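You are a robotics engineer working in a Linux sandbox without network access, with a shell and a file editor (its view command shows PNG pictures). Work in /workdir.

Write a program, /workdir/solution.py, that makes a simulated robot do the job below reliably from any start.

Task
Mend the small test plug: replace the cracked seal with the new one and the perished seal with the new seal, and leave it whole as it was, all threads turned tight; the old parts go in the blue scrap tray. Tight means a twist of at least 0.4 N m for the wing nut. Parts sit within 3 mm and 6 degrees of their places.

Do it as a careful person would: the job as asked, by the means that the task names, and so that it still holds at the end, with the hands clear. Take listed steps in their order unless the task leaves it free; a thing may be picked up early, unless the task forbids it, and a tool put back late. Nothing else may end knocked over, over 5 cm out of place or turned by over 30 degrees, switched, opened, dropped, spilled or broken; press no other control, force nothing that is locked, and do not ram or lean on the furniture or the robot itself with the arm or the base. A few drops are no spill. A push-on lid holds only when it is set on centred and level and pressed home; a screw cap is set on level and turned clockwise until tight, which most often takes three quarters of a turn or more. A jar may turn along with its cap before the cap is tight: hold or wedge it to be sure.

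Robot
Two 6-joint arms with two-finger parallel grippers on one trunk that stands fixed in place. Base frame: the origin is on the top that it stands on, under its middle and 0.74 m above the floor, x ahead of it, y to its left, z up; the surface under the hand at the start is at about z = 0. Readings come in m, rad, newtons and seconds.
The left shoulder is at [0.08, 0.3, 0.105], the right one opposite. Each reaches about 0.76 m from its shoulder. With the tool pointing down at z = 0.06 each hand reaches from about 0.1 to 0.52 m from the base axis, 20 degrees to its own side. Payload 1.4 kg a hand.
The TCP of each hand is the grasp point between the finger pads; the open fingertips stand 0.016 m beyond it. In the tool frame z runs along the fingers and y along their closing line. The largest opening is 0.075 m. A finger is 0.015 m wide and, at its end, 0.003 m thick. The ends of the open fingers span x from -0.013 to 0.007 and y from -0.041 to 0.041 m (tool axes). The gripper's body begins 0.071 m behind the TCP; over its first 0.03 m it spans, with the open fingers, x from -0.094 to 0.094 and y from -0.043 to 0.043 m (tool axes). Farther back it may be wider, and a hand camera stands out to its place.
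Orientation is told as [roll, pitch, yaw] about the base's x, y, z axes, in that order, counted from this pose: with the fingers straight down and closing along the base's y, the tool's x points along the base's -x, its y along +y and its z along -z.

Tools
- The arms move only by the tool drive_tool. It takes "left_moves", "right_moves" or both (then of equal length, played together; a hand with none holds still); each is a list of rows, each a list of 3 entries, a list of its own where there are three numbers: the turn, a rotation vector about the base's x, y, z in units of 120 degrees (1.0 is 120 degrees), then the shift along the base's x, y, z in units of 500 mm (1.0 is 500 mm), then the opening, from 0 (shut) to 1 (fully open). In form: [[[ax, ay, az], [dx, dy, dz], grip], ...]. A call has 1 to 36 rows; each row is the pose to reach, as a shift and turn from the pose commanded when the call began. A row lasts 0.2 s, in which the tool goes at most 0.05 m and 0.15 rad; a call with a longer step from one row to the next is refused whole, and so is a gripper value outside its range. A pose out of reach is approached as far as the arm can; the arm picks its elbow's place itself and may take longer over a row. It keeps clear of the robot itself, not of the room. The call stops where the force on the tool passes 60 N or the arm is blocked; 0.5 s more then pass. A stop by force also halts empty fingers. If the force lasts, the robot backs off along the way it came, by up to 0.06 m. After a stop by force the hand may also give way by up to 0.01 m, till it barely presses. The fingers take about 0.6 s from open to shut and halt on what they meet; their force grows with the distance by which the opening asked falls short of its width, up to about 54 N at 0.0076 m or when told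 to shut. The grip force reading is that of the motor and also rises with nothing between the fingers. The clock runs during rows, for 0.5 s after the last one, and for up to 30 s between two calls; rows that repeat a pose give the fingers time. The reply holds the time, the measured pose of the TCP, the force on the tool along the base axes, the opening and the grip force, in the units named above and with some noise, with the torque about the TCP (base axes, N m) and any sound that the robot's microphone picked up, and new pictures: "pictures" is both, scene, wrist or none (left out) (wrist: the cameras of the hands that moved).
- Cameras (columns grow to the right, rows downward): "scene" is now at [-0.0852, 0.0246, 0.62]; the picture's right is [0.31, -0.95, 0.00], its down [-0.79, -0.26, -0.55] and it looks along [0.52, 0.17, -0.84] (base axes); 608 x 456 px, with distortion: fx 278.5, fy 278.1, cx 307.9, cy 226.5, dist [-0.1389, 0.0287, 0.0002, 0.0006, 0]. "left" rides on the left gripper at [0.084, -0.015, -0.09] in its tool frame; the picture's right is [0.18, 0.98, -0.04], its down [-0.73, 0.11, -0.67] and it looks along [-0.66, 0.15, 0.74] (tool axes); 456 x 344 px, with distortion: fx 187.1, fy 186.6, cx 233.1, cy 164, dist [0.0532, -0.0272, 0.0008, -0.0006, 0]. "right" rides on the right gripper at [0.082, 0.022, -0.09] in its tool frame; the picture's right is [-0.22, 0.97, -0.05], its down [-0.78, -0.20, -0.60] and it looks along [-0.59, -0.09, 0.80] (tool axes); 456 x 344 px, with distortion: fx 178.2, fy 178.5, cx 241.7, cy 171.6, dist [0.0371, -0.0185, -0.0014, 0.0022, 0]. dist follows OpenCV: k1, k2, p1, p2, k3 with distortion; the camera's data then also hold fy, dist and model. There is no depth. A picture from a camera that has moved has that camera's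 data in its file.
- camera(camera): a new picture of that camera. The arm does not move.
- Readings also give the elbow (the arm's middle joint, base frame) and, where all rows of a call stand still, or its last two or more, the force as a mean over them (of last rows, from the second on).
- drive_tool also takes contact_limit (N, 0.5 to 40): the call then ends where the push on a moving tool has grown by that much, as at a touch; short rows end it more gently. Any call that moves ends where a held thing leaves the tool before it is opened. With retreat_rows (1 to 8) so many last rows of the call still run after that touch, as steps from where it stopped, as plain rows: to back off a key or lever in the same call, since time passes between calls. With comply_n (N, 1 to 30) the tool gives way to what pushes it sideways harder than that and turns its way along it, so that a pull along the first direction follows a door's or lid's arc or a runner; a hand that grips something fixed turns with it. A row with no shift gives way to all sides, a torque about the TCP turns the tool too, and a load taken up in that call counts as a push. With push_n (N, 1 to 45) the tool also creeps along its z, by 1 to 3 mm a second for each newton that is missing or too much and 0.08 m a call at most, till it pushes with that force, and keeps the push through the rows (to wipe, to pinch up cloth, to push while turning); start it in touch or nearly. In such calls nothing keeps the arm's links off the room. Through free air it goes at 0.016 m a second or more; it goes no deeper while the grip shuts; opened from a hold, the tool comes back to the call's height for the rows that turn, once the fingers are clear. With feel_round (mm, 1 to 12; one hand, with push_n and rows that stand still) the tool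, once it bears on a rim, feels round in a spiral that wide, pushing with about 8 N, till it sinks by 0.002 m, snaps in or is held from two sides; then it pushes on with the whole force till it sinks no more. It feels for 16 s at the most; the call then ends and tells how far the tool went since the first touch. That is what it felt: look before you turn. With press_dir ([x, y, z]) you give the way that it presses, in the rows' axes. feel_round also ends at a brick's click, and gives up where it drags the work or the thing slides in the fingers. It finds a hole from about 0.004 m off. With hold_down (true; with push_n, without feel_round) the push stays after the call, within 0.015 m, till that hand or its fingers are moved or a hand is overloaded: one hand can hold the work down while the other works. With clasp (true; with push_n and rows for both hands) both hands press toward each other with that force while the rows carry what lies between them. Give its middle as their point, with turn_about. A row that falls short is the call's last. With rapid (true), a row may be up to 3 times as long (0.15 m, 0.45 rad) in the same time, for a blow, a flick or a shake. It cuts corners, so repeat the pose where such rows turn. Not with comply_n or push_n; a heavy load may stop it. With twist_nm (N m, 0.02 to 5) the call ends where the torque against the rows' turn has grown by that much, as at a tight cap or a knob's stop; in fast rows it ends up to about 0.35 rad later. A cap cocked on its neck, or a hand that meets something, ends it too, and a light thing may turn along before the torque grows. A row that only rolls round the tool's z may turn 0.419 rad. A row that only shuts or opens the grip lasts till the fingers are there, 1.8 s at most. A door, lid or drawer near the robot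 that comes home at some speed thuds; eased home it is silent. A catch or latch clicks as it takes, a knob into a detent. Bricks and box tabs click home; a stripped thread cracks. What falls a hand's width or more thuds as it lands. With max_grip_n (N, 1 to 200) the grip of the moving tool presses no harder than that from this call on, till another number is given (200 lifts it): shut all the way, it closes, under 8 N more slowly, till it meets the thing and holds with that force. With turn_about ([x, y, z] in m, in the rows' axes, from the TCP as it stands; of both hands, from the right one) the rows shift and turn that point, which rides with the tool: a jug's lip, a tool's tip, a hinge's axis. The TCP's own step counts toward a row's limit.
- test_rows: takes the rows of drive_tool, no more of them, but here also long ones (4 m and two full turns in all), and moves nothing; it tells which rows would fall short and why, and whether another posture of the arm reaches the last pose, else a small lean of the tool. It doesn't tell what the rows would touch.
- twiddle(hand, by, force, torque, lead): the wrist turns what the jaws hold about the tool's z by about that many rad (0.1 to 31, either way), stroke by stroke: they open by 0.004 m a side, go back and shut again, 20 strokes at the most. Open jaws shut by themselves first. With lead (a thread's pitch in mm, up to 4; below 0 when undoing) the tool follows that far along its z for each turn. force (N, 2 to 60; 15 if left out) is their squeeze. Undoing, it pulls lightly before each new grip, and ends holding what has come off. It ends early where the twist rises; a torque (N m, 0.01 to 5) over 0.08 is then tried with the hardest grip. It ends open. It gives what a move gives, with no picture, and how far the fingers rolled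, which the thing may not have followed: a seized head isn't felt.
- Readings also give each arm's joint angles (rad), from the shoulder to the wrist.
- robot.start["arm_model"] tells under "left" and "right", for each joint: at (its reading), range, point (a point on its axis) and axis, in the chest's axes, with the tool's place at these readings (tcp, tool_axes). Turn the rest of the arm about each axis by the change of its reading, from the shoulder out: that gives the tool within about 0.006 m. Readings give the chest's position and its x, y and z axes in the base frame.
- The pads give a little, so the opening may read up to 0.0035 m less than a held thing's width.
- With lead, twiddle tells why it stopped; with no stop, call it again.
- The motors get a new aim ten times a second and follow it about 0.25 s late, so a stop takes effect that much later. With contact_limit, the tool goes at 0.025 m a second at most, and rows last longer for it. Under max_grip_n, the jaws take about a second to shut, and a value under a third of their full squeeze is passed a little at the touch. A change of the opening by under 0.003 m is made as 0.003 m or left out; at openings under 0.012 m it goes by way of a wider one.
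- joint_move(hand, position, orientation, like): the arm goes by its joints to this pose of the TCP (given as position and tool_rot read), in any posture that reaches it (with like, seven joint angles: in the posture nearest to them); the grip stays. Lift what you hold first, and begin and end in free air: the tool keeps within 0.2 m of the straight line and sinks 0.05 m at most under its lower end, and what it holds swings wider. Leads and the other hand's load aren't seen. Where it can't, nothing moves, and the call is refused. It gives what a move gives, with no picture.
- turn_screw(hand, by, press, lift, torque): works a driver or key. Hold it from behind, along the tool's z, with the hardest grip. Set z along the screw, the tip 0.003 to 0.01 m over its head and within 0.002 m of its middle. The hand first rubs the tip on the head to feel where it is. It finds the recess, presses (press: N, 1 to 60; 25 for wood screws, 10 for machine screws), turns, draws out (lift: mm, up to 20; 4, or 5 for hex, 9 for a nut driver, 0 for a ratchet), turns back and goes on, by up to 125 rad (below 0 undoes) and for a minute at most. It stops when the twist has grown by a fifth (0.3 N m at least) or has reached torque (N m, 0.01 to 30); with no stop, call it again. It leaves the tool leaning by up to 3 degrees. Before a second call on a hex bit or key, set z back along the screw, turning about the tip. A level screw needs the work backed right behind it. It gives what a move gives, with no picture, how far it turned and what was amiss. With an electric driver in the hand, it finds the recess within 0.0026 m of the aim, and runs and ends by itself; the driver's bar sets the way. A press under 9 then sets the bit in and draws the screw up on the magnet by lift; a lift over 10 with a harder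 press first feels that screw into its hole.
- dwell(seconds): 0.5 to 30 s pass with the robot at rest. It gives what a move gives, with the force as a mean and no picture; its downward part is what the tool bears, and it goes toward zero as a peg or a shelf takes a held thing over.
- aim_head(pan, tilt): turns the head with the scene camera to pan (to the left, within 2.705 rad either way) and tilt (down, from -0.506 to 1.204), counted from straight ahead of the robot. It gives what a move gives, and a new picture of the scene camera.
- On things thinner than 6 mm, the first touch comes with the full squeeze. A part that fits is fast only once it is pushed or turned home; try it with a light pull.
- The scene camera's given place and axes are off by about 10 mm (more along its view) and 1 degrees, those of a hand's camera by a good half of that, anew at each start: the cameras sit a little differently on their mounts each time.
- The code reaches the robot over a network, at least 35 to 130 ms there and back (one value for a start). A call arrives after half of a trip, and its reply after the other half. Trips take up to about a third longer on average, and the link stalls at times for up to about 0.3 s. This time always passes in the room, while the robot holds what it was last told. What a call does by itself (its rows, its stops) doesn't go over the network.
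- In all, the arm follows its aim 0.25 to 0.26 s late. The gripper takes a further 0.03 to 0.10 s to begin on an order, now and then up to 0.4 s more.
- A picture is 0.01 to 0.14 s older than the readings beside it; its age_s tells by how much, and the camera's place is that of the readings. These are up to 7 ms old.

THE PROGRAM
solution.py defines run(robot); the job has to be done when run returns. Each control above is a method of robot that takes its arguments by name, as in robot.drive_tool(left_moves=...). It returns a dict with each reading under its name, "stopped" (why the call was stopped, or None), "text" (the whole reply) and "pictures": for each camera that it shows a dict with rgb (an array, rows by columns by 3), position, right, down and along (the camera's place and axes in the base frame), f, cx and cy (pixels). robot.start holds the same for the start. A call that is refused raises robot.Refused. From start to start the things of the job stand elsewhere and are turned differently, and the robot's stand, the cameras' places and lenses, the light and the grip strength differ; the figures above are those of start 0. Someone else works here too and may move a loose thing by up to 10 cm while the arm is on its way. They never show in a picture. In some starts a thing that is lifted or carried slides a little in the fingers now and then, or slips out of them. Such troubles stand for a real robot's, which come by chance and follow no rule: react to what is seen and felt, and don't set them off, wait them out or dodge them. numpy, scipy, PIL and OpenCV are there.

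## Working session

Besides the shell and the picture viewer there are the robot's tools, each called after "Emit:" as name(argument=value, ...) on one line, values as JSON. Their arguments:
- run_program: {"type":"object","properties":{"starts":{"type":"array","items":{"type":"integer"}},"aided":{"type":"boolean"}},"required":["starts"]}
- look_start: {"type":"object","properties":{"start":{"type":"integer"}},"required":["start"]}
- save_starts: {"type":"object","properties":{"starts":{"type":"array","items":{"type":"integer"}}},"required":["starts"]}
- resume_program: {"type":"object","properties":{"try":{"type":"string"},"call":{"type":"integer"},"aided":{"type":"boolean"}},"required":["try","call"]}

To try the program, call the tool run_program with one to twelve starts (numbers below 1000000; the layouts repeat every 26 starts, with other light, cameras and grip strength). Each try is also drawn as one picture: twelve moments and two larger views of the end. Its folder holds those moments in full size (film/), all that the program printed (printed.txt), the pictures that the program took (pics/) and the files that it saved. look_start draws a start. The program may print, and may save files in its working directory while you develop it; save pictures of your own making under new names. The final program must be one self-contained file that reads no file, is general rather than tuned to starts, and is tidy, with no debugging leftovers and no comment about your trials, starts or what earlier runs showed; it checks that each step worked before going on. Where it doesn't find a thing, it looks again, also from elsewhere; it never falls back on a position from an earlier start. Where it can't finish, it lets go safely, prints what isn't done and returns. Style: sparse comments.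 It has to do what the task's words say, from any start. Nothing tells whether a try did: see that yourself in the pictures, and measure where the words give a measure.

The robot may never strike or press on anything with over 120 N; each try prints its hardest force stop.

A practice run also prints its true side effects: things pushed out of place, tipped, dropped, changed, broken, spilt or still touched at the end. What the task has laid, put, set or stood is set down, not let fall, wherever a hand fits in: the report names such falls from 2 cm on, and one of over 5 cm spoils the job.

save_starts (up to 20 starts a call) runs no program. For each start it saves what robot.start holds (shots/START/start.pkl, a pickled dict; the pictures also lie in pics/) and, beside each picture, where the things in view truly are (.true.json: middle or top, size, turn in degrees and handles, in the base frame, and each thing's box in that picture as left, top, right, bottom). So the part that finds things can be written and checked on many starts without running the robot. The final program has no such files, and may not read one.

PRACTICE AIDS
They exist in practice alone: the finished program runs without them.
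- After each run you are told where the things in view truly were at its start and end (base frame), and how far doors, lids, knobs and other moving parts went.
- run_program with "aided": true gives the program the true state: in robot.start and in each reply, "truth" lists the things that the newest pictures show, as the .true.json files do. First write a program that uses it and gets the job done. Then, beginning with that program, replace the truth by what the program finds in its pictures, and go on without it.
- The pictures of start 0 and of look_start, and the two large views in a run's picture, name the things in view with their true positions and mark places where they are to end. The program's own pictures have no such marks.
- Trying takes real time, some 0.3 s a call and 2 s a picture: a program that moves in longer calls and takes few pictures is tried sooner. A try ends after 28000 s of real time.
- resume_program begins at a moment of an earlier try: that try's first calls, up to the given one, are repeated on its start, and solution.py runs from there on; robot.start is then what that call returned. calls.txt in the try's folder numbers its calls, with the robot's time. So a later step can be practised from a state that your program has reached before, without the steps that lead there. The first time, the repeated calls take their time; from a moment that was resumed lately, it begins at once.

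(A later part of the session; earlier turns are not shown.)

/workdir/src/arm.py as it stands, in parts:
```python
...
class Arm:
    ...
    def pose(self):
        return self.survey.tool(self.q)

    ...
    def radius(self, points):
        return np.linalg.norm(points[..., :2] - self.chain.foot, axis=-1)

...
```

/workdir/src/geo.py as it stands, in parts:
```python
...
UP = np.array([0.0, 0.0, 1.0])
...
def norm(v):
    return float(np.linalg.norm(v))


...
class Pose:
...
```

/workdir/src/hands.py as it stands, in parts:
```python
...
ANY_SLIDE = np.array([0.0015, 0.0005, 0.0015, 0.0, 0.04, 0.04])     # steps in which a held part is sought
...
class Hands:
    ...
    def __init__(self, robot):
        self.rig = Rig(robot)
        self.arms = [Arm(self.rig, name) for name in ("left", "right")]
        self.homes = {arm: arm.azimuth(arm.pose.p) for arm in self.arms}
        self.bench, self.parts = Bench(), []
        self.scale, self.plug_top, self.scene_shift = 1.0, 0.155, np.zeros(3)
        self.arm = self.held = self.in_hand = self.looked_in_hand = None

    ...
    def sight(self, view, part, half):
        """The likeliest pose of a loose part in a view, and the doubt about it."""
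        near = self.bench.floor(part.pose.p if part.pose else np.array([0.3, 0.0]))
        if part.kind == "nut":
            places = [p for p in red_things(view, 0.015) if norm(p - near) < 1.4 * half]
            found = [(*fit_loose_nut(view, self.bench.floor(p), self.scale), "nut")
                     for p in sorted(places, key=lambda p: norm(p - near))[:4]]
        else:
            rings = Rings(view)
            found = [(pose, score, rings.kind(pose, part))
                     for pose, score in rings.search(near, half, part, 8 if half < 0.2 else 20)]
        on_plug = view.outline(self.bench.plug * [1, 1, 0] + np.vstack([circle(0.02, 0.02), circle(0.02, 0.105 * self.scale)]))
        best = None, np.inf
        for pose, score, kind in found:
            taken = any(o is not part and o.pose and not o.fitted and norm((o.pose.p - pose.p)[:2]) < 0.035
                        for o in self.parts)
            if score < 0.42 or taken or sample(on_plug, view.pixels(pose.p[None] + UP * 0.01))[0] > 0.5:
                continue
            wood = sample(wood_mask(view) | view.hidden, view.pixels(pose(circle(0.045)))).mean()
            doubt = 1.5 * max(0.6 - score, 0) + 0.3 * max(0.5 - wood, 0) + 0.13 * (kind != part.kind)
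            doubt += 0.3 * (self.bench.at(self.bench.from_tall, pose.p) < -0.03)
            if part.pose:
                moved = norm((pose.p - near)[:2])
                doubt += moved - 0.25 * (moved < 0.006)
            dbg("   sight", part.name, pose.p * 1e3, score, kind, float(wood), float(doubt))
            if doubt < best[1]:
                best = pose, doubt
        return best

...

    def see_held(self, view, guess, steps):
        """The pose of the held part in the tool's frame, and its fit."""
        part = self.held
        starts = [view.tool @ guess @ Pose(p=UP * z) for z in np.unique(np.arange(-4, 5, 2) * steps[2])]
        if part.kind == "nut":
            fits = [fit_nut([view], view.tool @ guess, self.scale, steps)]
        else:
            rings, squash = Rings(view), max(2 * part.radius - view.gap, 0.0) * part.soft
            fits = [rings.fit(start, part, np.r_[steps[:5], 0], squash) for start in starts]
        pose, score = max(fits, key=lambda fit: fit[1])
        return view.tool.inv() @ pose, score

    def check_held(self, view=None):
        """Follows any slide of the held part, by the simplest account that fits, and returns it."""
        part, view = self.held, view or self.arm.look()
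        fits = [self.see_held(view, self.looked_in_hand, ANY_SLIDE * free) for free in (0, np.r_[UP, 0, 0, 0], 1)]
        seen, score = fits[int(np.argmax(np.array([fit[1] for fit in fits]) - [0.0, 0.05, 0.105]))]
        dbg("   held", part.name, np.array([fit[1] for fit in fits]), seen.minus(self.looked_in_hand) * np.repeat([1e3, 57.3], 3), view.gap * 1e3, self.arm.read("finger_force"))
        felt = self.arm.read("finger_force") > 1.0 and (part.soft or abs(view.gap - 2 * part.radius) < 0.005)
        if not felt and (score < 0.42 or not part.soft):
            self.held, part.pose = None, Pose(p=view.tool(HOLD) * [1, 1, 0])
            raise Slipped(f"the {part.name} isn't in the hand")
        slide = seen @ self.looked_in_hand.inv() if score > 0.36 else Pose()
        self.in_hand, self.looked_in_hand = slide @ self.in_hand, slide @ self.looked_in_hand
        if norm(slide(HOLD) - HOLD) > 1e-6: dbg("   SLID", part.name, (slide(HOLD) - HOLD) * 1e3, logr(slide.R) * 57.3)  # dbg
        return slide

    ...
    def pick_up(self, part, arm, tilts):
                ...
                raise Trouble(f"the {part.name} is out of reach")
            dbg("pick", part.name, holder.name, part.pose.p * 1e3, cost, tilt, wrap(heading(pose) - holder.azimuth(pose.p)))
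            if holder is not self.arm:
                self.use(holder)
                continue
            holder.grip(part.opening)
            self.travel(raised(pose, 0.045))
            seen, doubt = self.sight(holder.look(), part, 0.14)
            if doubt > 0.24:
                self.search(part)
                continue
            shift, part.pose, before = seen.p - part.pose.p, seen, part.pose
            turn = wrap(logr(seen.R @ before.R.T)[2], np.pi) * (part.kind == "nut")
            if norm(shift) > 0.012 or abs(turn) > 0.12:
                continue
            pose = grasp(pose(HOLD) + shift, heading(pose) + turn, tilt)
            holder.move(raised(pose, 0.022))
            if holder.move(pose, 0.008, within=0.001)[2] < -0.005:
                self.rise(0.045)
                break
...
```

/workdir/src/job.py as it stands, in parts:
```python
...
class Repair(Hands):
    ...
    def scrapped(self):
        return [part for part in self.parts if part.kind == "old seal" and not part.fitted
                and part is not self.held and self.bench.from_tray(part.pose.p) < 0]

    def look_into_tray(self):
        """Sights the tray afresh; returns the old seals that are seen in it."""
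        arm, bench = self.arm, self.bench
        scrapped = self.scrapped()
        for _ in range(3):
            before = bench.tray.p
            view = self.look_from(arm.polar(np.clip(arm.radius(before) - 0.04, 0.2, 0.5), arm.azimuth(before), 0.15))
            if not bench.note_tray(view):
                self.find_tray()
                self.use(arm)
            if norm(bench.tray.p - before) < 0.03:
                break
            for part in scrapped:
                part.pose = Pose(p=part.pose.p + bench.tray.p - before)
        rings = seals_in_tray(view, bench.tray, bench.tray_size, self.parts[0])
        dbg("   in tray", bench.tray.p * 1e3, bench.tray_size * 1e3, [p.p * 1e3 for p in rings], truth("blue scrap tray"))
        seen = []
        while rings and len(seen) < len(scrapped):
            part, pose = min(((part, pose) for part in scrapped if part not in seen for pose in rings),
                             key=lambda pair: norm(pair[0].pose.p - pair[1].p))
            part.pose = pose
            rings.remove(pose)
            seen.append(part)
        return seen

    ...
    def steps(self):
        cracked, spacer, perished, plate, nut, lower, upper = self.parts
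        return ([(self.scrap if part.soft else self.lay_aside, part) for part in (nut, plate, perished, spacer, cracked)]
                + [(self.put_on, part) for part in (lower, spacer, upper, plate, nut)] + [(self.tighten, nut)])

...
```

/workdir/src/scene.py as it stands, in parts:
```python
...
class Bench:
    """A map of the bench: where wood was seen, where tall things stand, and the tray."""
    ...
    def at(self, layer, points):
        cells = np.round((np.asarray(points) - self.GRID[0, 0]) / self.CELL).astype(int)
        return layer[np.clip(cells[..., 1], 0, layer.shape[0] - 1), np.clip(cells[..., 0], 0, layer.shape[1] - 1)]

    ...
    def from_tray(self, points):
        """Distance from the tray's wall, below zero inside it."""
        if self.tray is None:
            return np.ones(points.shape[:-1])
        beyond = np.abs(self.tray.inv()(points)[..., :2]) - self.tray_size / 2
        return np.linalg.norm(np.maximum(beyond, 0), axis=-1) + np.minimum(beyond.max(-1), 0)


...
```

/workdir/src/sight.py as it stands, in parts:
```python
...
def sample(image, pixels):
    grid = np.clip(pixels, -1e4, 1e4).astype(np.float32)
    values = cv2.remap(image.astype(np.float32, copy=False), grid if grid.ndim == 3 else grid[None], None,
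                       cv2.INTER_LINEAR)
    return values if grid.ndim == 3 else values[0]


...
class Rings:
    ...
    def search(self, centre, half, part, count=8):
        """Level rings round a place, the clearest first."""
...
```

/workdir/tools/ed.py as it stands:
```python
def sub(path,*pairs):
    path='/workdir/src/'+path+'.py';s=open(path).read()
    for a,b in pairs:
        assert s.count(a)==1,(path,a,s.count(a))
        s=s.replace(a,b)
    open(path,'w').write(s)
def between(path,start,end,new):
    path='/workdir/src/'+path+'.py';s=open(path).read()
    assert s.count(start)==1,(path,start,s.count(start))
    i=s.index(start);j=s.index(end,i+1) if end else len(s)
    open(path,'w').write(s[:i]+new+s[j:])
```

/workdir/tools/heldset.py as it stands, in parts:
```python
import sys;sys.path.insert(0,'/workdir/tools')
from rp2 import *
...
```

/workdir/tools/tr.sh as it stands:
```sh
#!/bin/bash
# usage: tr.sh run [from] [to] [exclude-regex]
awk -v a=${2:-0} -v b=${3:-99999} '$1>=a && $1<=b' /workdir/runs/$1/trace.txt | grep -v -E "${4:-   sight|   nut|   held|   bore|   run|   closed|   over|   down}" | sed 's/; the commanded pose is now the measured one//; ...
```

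```bash
cd /workdir && W=170 bash tools/tr.sh 023_start60 318 345 "sight|test_rows" | grep -E "held|closed"; cat > /tmp/e.py <<'E'
import sys;sys.path.insert(0,'/workdir/tools')
from ed import *
sub('job',('''        seen = []
        while rings and''','''        if rings and len(scrapped) == 2 and norm((scrapped[0].pose.p - scrapped[1].pose.p)[:2]) < 0.01:
            return scrapped     # the upper one of a pile hides the other
        seen = []
        while rings and'''))
sub('hands',('''    def see_held(self, view, guess, steps):''','''    def see_held(self, view, guess, steps, sinks=(0,)):'''),
('''        starts = [view.tool @ guess @ Pose(p=UP * z) for z in np.unique(np.arange(-4, 5, 2) * steps[2])]
''','''        starts = [view.tool @ guess @ Pose(p=-UP * z) for z in np.unique(np.array(sinks) * steps[2])]
'''),
('''        fits = [self.see_held(view, self.looked_in_hand, ANY_SLIDE * free) for free in (0, np.r_[UP, 0, 0, 0], 1)]
''','''        fits = [self.see_held(view, self.looked_in_hand, ANY_SLIDE * free, (-2, 0, 2, 4))
                for free in (0, np.r_[UP, 0, 0, 0], 1)]
'''),
('''            if score < 0.42 or taken or sample(''','''            if min(arm.radius(pose.p) for arm in self.arms) > 0.7:
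                continue
            if score < 0.42 or taken or sample('''),
('''            doubt += 0.3 * (self.bench.at(self.bench.from_tall, pose.p) < -0.03)
''','''            doubt += 0.3 * (self.bench.at(self.bench.from_tall, pose.p) < -0.03)
            doubt += 0.2 * (abs(self.bench.from_tray(pose.p)) < 0.015 and score < 0.62)
            doubt += 0.15 * sum(norm(pose.p - place) < 0.025 for place in self.empty_places)
'''),
('''            if doubt > 0.24:
                self.search(part)
''','''            if doubt > 0.24:
                self.empty_places.append(part.pose.p)
                self.search(part)
'''),
('self.bench, self.parts = Bench(), []','self.bench, self.parts, self.empty_places = Bench(), [], []'))
E
python3 /tmp/e.py; for r in runs/023_*; do echo == $r; grep -E "SLIPPED|SLID|leant|align" $r/trace.txt | head -8 | sed 's/  */ /g' | cut -c1-130; done
```

```text
320 >> drive_tool stopped in row 1 (right hand): the held thing left the tool
323 closed cracked seal 40.3 5.6 [ 3.85 0. 21.41] [ 8.79 1.17 27.41]
323 held cracked seal [0.52 0.52 0.53] [ 0. 0. 0. 0. -0. -0.] 40.3 5.6
330 held cracked seal [0.35 0.56 0.56] [-4.33 -0.06 -8.52 -0. -0. -0. ] 40.3 5.3
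341 held cracked seal [0.55 0.55 0.57] [-0. 0. 0. -0. 0. -0.] 40.3 5.3
== runs/023_start44
503 SLIPPED stopped in row 4 (left hand): the held thing left the tool; the commanded pose is now the measured one [([0.304, 0.318
505 SLIPPED the pressure plate isn't in the hand [([0.304, 0.318, -0.004], -57.0, 0)]
559 SLIPPED stopped in row 7 (left hand): the held thing left the tool; the commanded pose is now the measured one [([0.307, 0.318
561 SLIPPED the pressure plate isn't in the hand [([0.307, 0.318, -0.004], -62.0, 0)]
== runs/023_start46
318 align 0.3 8.75 3.75 17.444
== runs/023_start48
363 align 0.9 -18.75 2.5 18.884
== runs/023_start49
56 SLIPPED the nut is out of reach [([0.315, -0.018, 0.124], -83.0, 0)]
410 align -0.0 16.25 0.0 20.645
443 SLID perished seal [ 0.69 -0. 2.14] [0. 0. 0.]
530 SLIPPED out of reach [([0.114, 0.0, 0.001], None, None)]
== runs/023_start50
370 SLIPPED out of reach [([0.14, 0.182, 0.005], None, None), ([0.192, 0.057, 0.005], None, None)]
651 SLID wing nut [-0.07 0. 4.12] [ 0. -0. 0.]
== runs/023_start51
== runs/023_start54
463 SLIPPED out of reach [([0.384, 0.118, 0.06], None, None), ([0.142, 0.155, 0.003], None, None)]
== runs/023_start60
330 SLID cracked seal [-4.33 -0.06 -8.52] [-0. -0. -0.]
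353 SLIPPED the cracked seal isn't seen in the tray [([0.573, -0.014, 0.021], None, None)]
441 align 1.2 5.0 2.5 20.398
681 SLIPPED the cracked seal can't be gripped [([0.573, -0.014, 0.021], None, None)]
946 SLIPPED the cracked seal can't be gripped [([0.573, -0.014, 0.021], None, None)]
1209 SLIPPED the cracked seal can't be gripped [([0.573, -0.014, 0.021], None, None)]
1471 SLIPPED the cracked seal can't be gripped [([0.573, -0.014, 0.021], None, None)]
1730 SLIPPED the cracked seal can't be gripped [([0.573, -0.014, 0.021], None, None)]
```

```bash
cd /workdir && ls && ls src tools && wc -l src/{geo,dev,survey,sight,scene,arm,hands,job}.py && cat mk.sh build.sh tools/tr.sh
```

```text
build.sh
mk.sh
pics
runs
shots
solution.py
src
start0
tools
view
src:
arm.py
arm0.py
base0.py
dev.py
e1.py
e2.py
e3.py
e4.py
e5.py
e6.py
e7.py
geo.py
hands.py
job.py
loc0.py
scene.py
see0.py
sight.py
survey.py

tools:
an0.py
an1.py
an2.py
an3.py
an4.py
ba0.py
ed.py
heldset.py
kin0.py
ld.py
moves.py
rp.py
rp2.py
sh.py
summ.py
t1.py
t2.py
tr.sh
turns.py
  160 src/geo.py
   45 src/dev.py
  295 src/survey.py
  315 src/sight.py
   76 src/scene.py
  207 src/arm.py
  423 src/hands.py
  524 src/job.py
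 2045 total
./build.sh geo dev survey sight scene arm hands job
sed -i "s/^DROP_RATE = .*/DROP_RATE = ${1:-0.0}/" solution.py
python3 -c "import ast;ast.parse(open('/workdir/solution.py').read())"
#!/bin/bash
# usage: build.sh file...   (joins src files into solution.py)
cd /workdir/src; for f in "$@"; do grep -v -E '^from (geo|survey|see0|arm0|sight|arm|scene|job|hands) import' $f.py; done > ../solution.py
#!/bin/bash
# usage: tr.sh run [from] [to] [exclude-regex]
awk -v a=${2:-0} -v b=${3:-99999} '$1>=a && $1<=b' /workdir/runs/$1/trace.txt | grep -v -E "${4:-   sight|   nut|   held|   bore|   run|   closed|   over|   down}" | sed 's/; the commanded pose is now the measured one//; s/  */ /g' | cut -c1-${W:-170} | awk '{k=$2 $3 $4; if(k==l){n++; if(n<2)print} else {if(n>=2)print "   (+" n-1 ")"; n=0; print}; l=k}'
```

```bash
cd /workdir && cat src/geo.py src/dev.py src/arm.py
```

```text
import cv2
import numpy as np
from scipy import ndimage, optimize
from scipy.spatial.transform import Rotation

cv2.setNumThreads(1)

DOWN = np.diag([-1.0, 1.0, -1.0])
UP = np.array([0.0, 0.0, 1.0])
SPAN = 0.075        # widest opening
TIP = 0.016         # fingertips beyond the TCP


def rotv(v):
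    return cv2.Rodrigues(np.asarray(v, float))[0]


def logr(R):
    return Rotation.from_matrix(R).as_rotvec()


def rz(a):
    return rotv([0.0, 0.0, a])


def norm(v):
    return float(np.linalg.norm(v))


def wrap(a, period=2 * np.pi):
    return (a + period / 2) % period - period / 2


def skew(v):
    v = np.asarray(v)
    S = np.zeros(v.shape + (3,))
    S[..., 0, 1], S[..., 0, 2], S[..., 1, 2] = -v[..., 2], v[..., 1], -v[..., 0]
    return S - np.swapaxes(S, -1, -2)


class Pose:
    def __init__(self, R=np.eye(3), p=np.zeros(3)):
        self.R, self.p = np.array(R, float), np.array(p, float)

    def __matmul__(self, other):
        return Pose(self.R @ other.R, self.R @ other.p + self.p)

    def __call__(self, points):
        return np.asarray(points) @ self.R.T + self.p

    def inv(self):
        return Pose(self.R.T, -self.R.T @ self.p)

    def nudged(self, d):
        return Pose(rotv(d[3:6]) @ self.R, self.p + d[:3])

    def minus(self, other):
        return np.r_[self.p - other.p, logr(self.R @ other.R.T)]


class Lens:
    def __init__(self, picture):
        self.f = np.array([picture["f"], picture.get("fy", picture["f"])])
        self.c = np.array([picture["cx"], picture["cy"]]) - 0.5
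        self.dist = np.array(picture.get("dist", np.zeros(5)), float)
        self.size = np.array(picture["rgb"].shape[1::-1])
        k1, k2, _, _, k3 = self.dist
        r = np.linspace(0, 3, 600)
        bent = r * (1 + k1 * r**2 + k2 * r**4 + k3 * r**6)
        flat = np.nonzero(np.diff(bent) < 0.1 * r[1])[0]
        n = flat[0] if len(flat) else len(r)
        self.r, self.bent = r[:n], bent[:n]

    def _tangential(self, x, y):
        p1, p2 = self.dist[2:4]
        r2 = x * x + y * y
        return 2 * p1 * x * y + p2 * (r2 + 2 * x * x), p1 * (r2 + 2 * y * y) + 2 * p2 * x * y

    def pixels(self, points):
        z = np.maximum(points[..., 2], 1e-4)
        x, y = points[..., 0] / z, points[..., 1] / z
        r2 = x * x + y * y
        k1, k2, _, _, k3 = self.dist
        gain = np.where(r2 < self.r[-1] ** 2, 1 + r2 * (k1 + r2 * (k2 + r2 * k3)), 1.5)
        tx, ty = self._tangential(np.clip(x, -3, 3), np.clip(y, -3, 3))
        return np.stack([x * gain + tx, y * gain + ty], -1) * self.f + self.c

    def rays(self, pixels):
        seen = (np.asarray(pixels, float) - self.c) / self.f
        xy = seen
        for _ in range(3):
            radial = seen - np.stack(self._tangential(xy[..., 0], xy[..., 1]), -1)
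            bent = np.maximum(np.linalg.norm(radial, axis=-1, keepdims=True), 1e-9)
            xy = radial * np.interp(bent, self.bent, self.r) / bent
        return np.concatenate([xy, np.ones_like(xy[..., :1])], -1)

    def outline(self, points):
        """The pixels that a convex solid covers."""
        mask, ahead = np.zeros(self.size[::-1], np.uint8), points[points[:, 2] > 0.005]
        if len(ahead) > 2:
            cv2.fillConvexPoly(mask, cv2.convexHull(np.clip(self.pixels(ahead), -3e3, 3e3).round().astype(np.int32)), 1)
        return mask > 0


def camera_pose(picture):
    u, _, vt = np.linalg.svd(np.array([picture["right"], picture["down"], picture["along"]]).T)
    return Pose(u @ vt, picture["position"])


class View:
    """A picture with the pose of its camera."""

    def __init__(self, picture, pose=None):
        self.rgb = np.ascontiguousarray(picture["rgb"])
        self.lens = Lens(picture)
        self.pose = pose or camera_pose(picture)
        self.hidden = np.zeros(self.rgb.shape[:2], bool)
        self.wood = self.grain = self.q = self.gap = self.tool = None
        self.free, self.agreed = True, 0

    def pixels(self, points):
        return self.lens.pixels(self.pose.inv()(points))

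    def outline(self, points):
        return self.lens.outline(self.pose.inv()(points))

    def on_level(self, pixels, z):
        d = self.lens.rays(pixels) @ self.pose.R.T
        return self.pose.p + d * (z - self.pose.p[2]) / np.minimum(d[..., 2:], -1e-3)


class Chain:
    """Kinematics of one arm."""

    def __init__(self, model, chest):
        use = [i for i, axis in enumerate(model["axis"]) if norm(axis) > 0.5]
        self.use = use
        self.at = np.array(model["at"])[use]
        self.limits = np.array(model["range"])[use]
        self.points = np.array(model["point"])[use] + chest
        self.axes = np.array([np.array(model["axis"][i]) / norm(model["axis"][i]) for i in use])
        u, _, vt = np.linalg.svd(np.array(model["tool_axes"]).T)
        self.tool = Pose(u @ vt, np.array(model["tcp"]) + chest)
        self.foot = self.points[0, :2]

    def _walk(self, q):
        T, points, axes = Pose(), [], []
        for point, axis, angle in zip(self.points, self.axes, q - self.at):
            points.append(T(point))
            axes.append(T.R @ axis)
            R = rotv(axis * angle)
            T = T @ Pose(R, point - R @ point)
        return T @ self.tool, np.array(points), np.array(axes)

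    def joints(self, q):
        return self._walk(q)[1]

    def forward(self, q):
        T, points, axes = self._walk(q)
        return T, np.vstack([np.cross(axes, T.p - points).T, axes.T])
import pickle as _pk, builtins as _bi
_LOG = open("trace.txt", "w")
_R = []
def dbg(*a):
    with np.printoptions(precision=2, suppress=True, linewidth=250, legacy="1.25"):
        _bi.print(_R[0].n, *[round(float(x), 3) if isinstance(x, (float, np.floating)) else x for x in a], file=_LOG, flush=True)
def truth(name):
    name = "new seal" if "new" in name else name
    return [(t["centre"], t.get("yaw"), t.get("tilt")) for t in _R[0].truth if t["name"] == name and "centre" in t]
DROP_RATE = 0.0
class Rec:
    job = None
    def inject(s, kw):
        job = s.job
        if not job or not job.held or DROP_RATE == 0: return None
        key = job.arm.name + "_moves"; rows = kw[key]; part = job.held
        if not hasattr(s.__class__, "rng"): s.__class__.rng = np.random.default_rng(int(s.start["pictures"]["scene"]["rgb"].sum())); s.__class__.drops = []
        from_plug = norm((job.arm.pose.p - job.bench.plug)[:2])
        topple = part.kind == "nut" and from_plug > 0.12 and 0.04 < job.arm.pose.p[2] < 0.07 and "topple" not in s.drops
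        if not topple and (len(rows) < 4 or s.drops.count(part.name) > 1 or s.rng.random() > DROP_RATE * min(len(rows), 16) / 16): return None
        g, z = rows[0][2], [0, 0, 0]
        if topple:
            s.drops.append("topple")
            axis = rz(job.arm.azimuth(job.arm.pose.p) + s.rng.uniform(-0.8, 0.8)) @ [0, -1.15 / 2.094, 0]
            out = [[(axis * i / 9).tolist(), [0, 0, 0.012 * i], g] for i in range(1, 10)]
            s._r.drive_tool(**{key: out + [out[-1][:2] + [1.0]] * 3 + [r[:2] + [1.0] for r in out[::-1]] + [[z, z, 1.0]]})
        else:
            s.drops.append(part.name)
            s._r.drive_tool(**{key: rows[:s.rng.integers(1, len(rows) + 1)]})
            s._r.drive_tool(**{key: [[z, z, min(g + 0.2, 1)]]})
        out = dict(s._r.drive_tool(**{key: [[z, z, g]] * 2}))
        out["stopped"] = "the held thing left the tool"; s.truth = out.get("truth", s.truth)
        dbg("DROP", part.name, "topple" * int(topple), out[job.arm.name + "_position"], truth(part.name))
        return out
    def __init__(s, robot):
        s._r = robot; s._f = open("log.pkl", "wb"); s.n = 0; s.start = robot.start; s.Refused = robot.Refused; s.tag = ""; s.truth = []
        _pk.dump(("start", {}, robot.start, ""), s._f); _R.append(s)
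    def __getattr__(s, name):
        def f(**kw):
            out = (name == "drive_tool" and s.inject(kw)) or getattr(s._r, name)(**kw); s.n += 1; s.truth = out.get("truth", s.truth)
            _pk.dump((name, kw, {k: v for k, v in out.items() if k != "arm_model"}, s.tag), s._f); s._f.flush()
            extra = [l[:200] for l in out["text"].split("\n") if not l.startswith(("left_", "right_", "t:", "chest", "head", "every row", "taken", "left joints allow", "right joints allow"))]
            if extra and name != "camera": dbg("      >>", name, *extra)
            return out
        return f
from survey import *


HOLD = np.array([0.0, 0.0, 0.012])      # where the axis of a held part passes between the pads


class Trouble(Exception):
    """The job can't go on."""


class Slipped(Trouble):
    """A step failed and may be tried again."""


class Rig:
    """The robot with its newest readings."""

    def __init__(self, robot):
        self.robot, self.state = robot, dict(robot.start)

    def call(self, control, **arguments):
        reply = getattr(self.robot, control)(**arguments)
        self.state.update(reply)
        return reply


def grasp(point, yaw, tilt):
    """Tool pose with upright pads round a point; the fingers lean forward by tilt."""
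    R = rz(yaw) @ rotv([0.0, -tilt, 0.0]) @ DOWN
    return Pose(R, point - R @ HOLD)


def heading(pose):
    return np.arctan2(-pose.R[0, 1], pose.R[1, 1])


def tip_depth(tilt):
    return 0.0044 * np.cos(tilt) + 0.007 * abs(np.sin(tilt))


def raised(pose, height):
    return Pose(pose.R, pose.p + UP * height)


class Arm:
    def __init__(self, rig, name):
        self.rig, self.name = rig, name
        self.chain = Chain(rig.state["arm_model"][name], np.array(rig.state["chest position"]) * UP)
        picture = rig.call("camera", camera=name)["pictures"][name]
        self.survey = Survey(self.chain, self.reading.inv() @ camera_pose(picture))
        self.command, self.opening = self.reading, 1.0

    def read(self, key):
        return np.array(self.rig.state[f"{self.name}_{key}"])

    @property
    def reading(self):
        return Pose(Rotation.from_euler("xyz", self.read("tool_rot")).as_matrix() @ DOWN, self.read("position"))

    @property
    def q(self):
        return self.read("joint angles")[self.chain.use]

    @property
    def gap(self):
        return float(self.read("finger_gap"))

    @property
    def pose(self):
        return self.survey.tool(self.q)

    def azimuth(self, point):
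        return np.arctan2(point[1] - self.chain.foot[1], point[0] - self.chain.foot[0])

    def radius(self, points):
        return np.linalg.norm(points[..., :2] - self.chain.foot, axis=-1)

    def polar(self, radius, azimuth, z):
        return np.r_[self.chain.foot + radius * np.array([np.cos(azimuth), np.sin(azimuth)]), z]

    def solve(self, pose):
        """Joint readings for a pose, whatever their limits; None beyond the arm's length."""
        azimuth = self.azimuth(pose.p)
        roll = wrap(azimuth - heading(pose)) * (self.chain.axes[5] @ self.chain.tool.R[:, 2])
        q = np.array([azimuth * self.chain.axes[0, 2], 0.2, 1.5, 1.2, np.pi / 2, roll])
        goal = self.survey.base.inv() @ pose
        for _ in range(25):
            tool, J = self.chain.forward(q)
            error = goal.minus(tool)
            if np.abs(error).max() < 1e-4:
                return q - self.survey.x[6:12]
            step = np.linalg.solve(J.T @ J + 1e-5 * np.eye(6), J.T @ error)
            q = q + step / max(1.0, np.abs(step).max() / 0.4)
        return None

    def beyond(self, pose, margin=0.03):
        """How far a pose would take the joints past their limits."""
        q = self.solve(pose)
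        if q is None:
            return 0.3
        return float(np.maximum(self.chain.limits[:, 0] - q, q - self.chain.limits[:, 1]).max() + margin)

    def leaned(self, pose, most=0.9):
        """The pose, leaning outward as far as the wrist needs; None if that isn't enough."""
        point, azimuth, lean = pose(HOLD), self.azimuth(pose.p), 0.0
        while lean <= most:
            R = rotv([lean * np.sin(azimuth), -lean * np.cos(azimuth), 0.0]) @ pose.R
            excess = self.beyond(Pose(R, point - R @ HOLD))
            if excess <= 0:
                return Pose(R, point - R @ HOLD)
            lean += 0.5 * excess + 0.004
        return None

    def _motor_pose(self, pose):
        q = self.solve(pose)
        if q is None:
            raise Slipped("a pose is out of reach")
        return self.chain.forward(q)[0]

    def _rows(self, poses):
        steps = [pose.minus(self.command) for pose in poses]
        rows = [[(d[3:] / np.radians(120)).tolist(), (d[:3] / 0.5).tolist(), self.opening] for d in steps]
        return {f"{self.name}_moves": rows}

    def _play(self, poses, pace=0.03, **options):
        """Runs through poses as the motors read them; tells why it stopped, if it did."""
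        rows, last = [], self.command
        for pose in poses:
            d = pose.minus(last)
            n = max(1, int(np.ceil(max(norm(d[:3]) / pace, norm(d[3:]) / 0.145))))
            rows += [last.nudged(d * i / n) for i in range(1, n + 1)]
            last = pose
        while rows:
            reply = self.rig.call("drive_tool", **self._rows(rows[:36]), **options)
            stop = reply["stopped"] or ("out of reach" if "out of reach" in reply["text"] else None)
            self.command, done = rows[:36][-1], 36
            if stop:
                self.command = self.reading
                # Rubber that settles in the grip sets this stop off as well.
                if "left the tool" not in stop or self.gap < 0.035 or self.read("finger_force") < 1.0:
                    return stop
                done = 1 + int(np.argmin([norm(row.minus(self.command) * [5, 5, 5, 1, 1, 1]) for row in rows[:36]]))
                done = min(done, max(len(rows) - 1, 1))
            rows = rows[done:]
        return None

    def follow(self, poses, **options):
        return self._play([self._motor_pose(pose) for pose in poses], **options)

    def swing(self, angles):
        stop = self._play([self.chain.forward(q)[0] for q in angles], pace=0.04)
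        if stop:
            raise Slipped(stop)

    def move(self, pose, pace=0.015, within=None):
        """Goes in a straight line, then creeps to within a distance; returns what is left to go."""
        goal = self._motor_pose(pose)
        stop = self._play([goal], pace)
        for _ in range(4 if within else 0):
            error = goal.minus(self.reading)
            if stop or norm(error[:3]) < within or norm(self.command.p - goal.p) > 0.012:
                break
            stop = self._play([self.command.nudged(np.r_[np.clip(0.9 * error[:3], -0.005, 0.005),
                                                         np.clip(0.5 * error[3:], -0.03, 0.03)])])
        if stop:
            raise Slipped(stop)
        left = goal.p - self.reading.p
        if within and norm(left) < 0.002:
            self.command = goal     # what was added to the command is the arm's sag here
        return left

    def grip(self, gap, force=200.0):
        self.opening = float(np.clip(gap / SPAN, 0, 1))
        self._play([self.command] * 2, max_grip_n=force)

    def objection(self, angles):
        """What the robot has against a way through these joint readings, if anything."""
        poses = [self.chain.forward(q)[0] for q in angles[::-(len(angles) // 36 + 1)][::-1]]
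        text = self.rig.call("test_rows", **self._rows(poses))["text"]
        return text if "fall short" in text else None

    def admits(self, pose, waiting=False):
        """Whether the hand can come down to a pose, clear of the robot's body; a waiting arm gets room later."""
        azimuth = self.azimuth(pose.p)
        if self.beyond(pose) > 0:
            return False
        way = [self.leaned(grasp(self.polar(0.28, azimuth, 0.12), azimuth, 0.0)), self.leaned(raised(pose, 0.045), 0.3), pose]
        if None in way:
            return False
        objection = self.objection([self.solve(corner) for corner in way])
        return not objection or (waiting and "other arm" in objection)

    def look(self, free=True, load=None):
        self._play([self.command])
        view = View(self.rig.call("camera", camera=self.name)["pictures"][self.name])
        view.q, view.gap, view.free = self.q, self.gap, free
        view.hidden = hand_mask(view, self.survey.mount, view.gap, 0.0015 if self.survey.settled else 0.006)
        if load is not None:
            view.hidden |= view.lens.outline(self.survey.mount.inv()(load))
        self.survey.place(view)
        view.tool = view.pose @ self.survey.mount.inv()
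        return view

    def links(self):
        """Points along the arm, from its foot to the TCP."""
        joints = self.chain.joints(self.q)
        return np.vstack([np.r_[self.chain.foot, 0.0], joints, self.reading.p])
```

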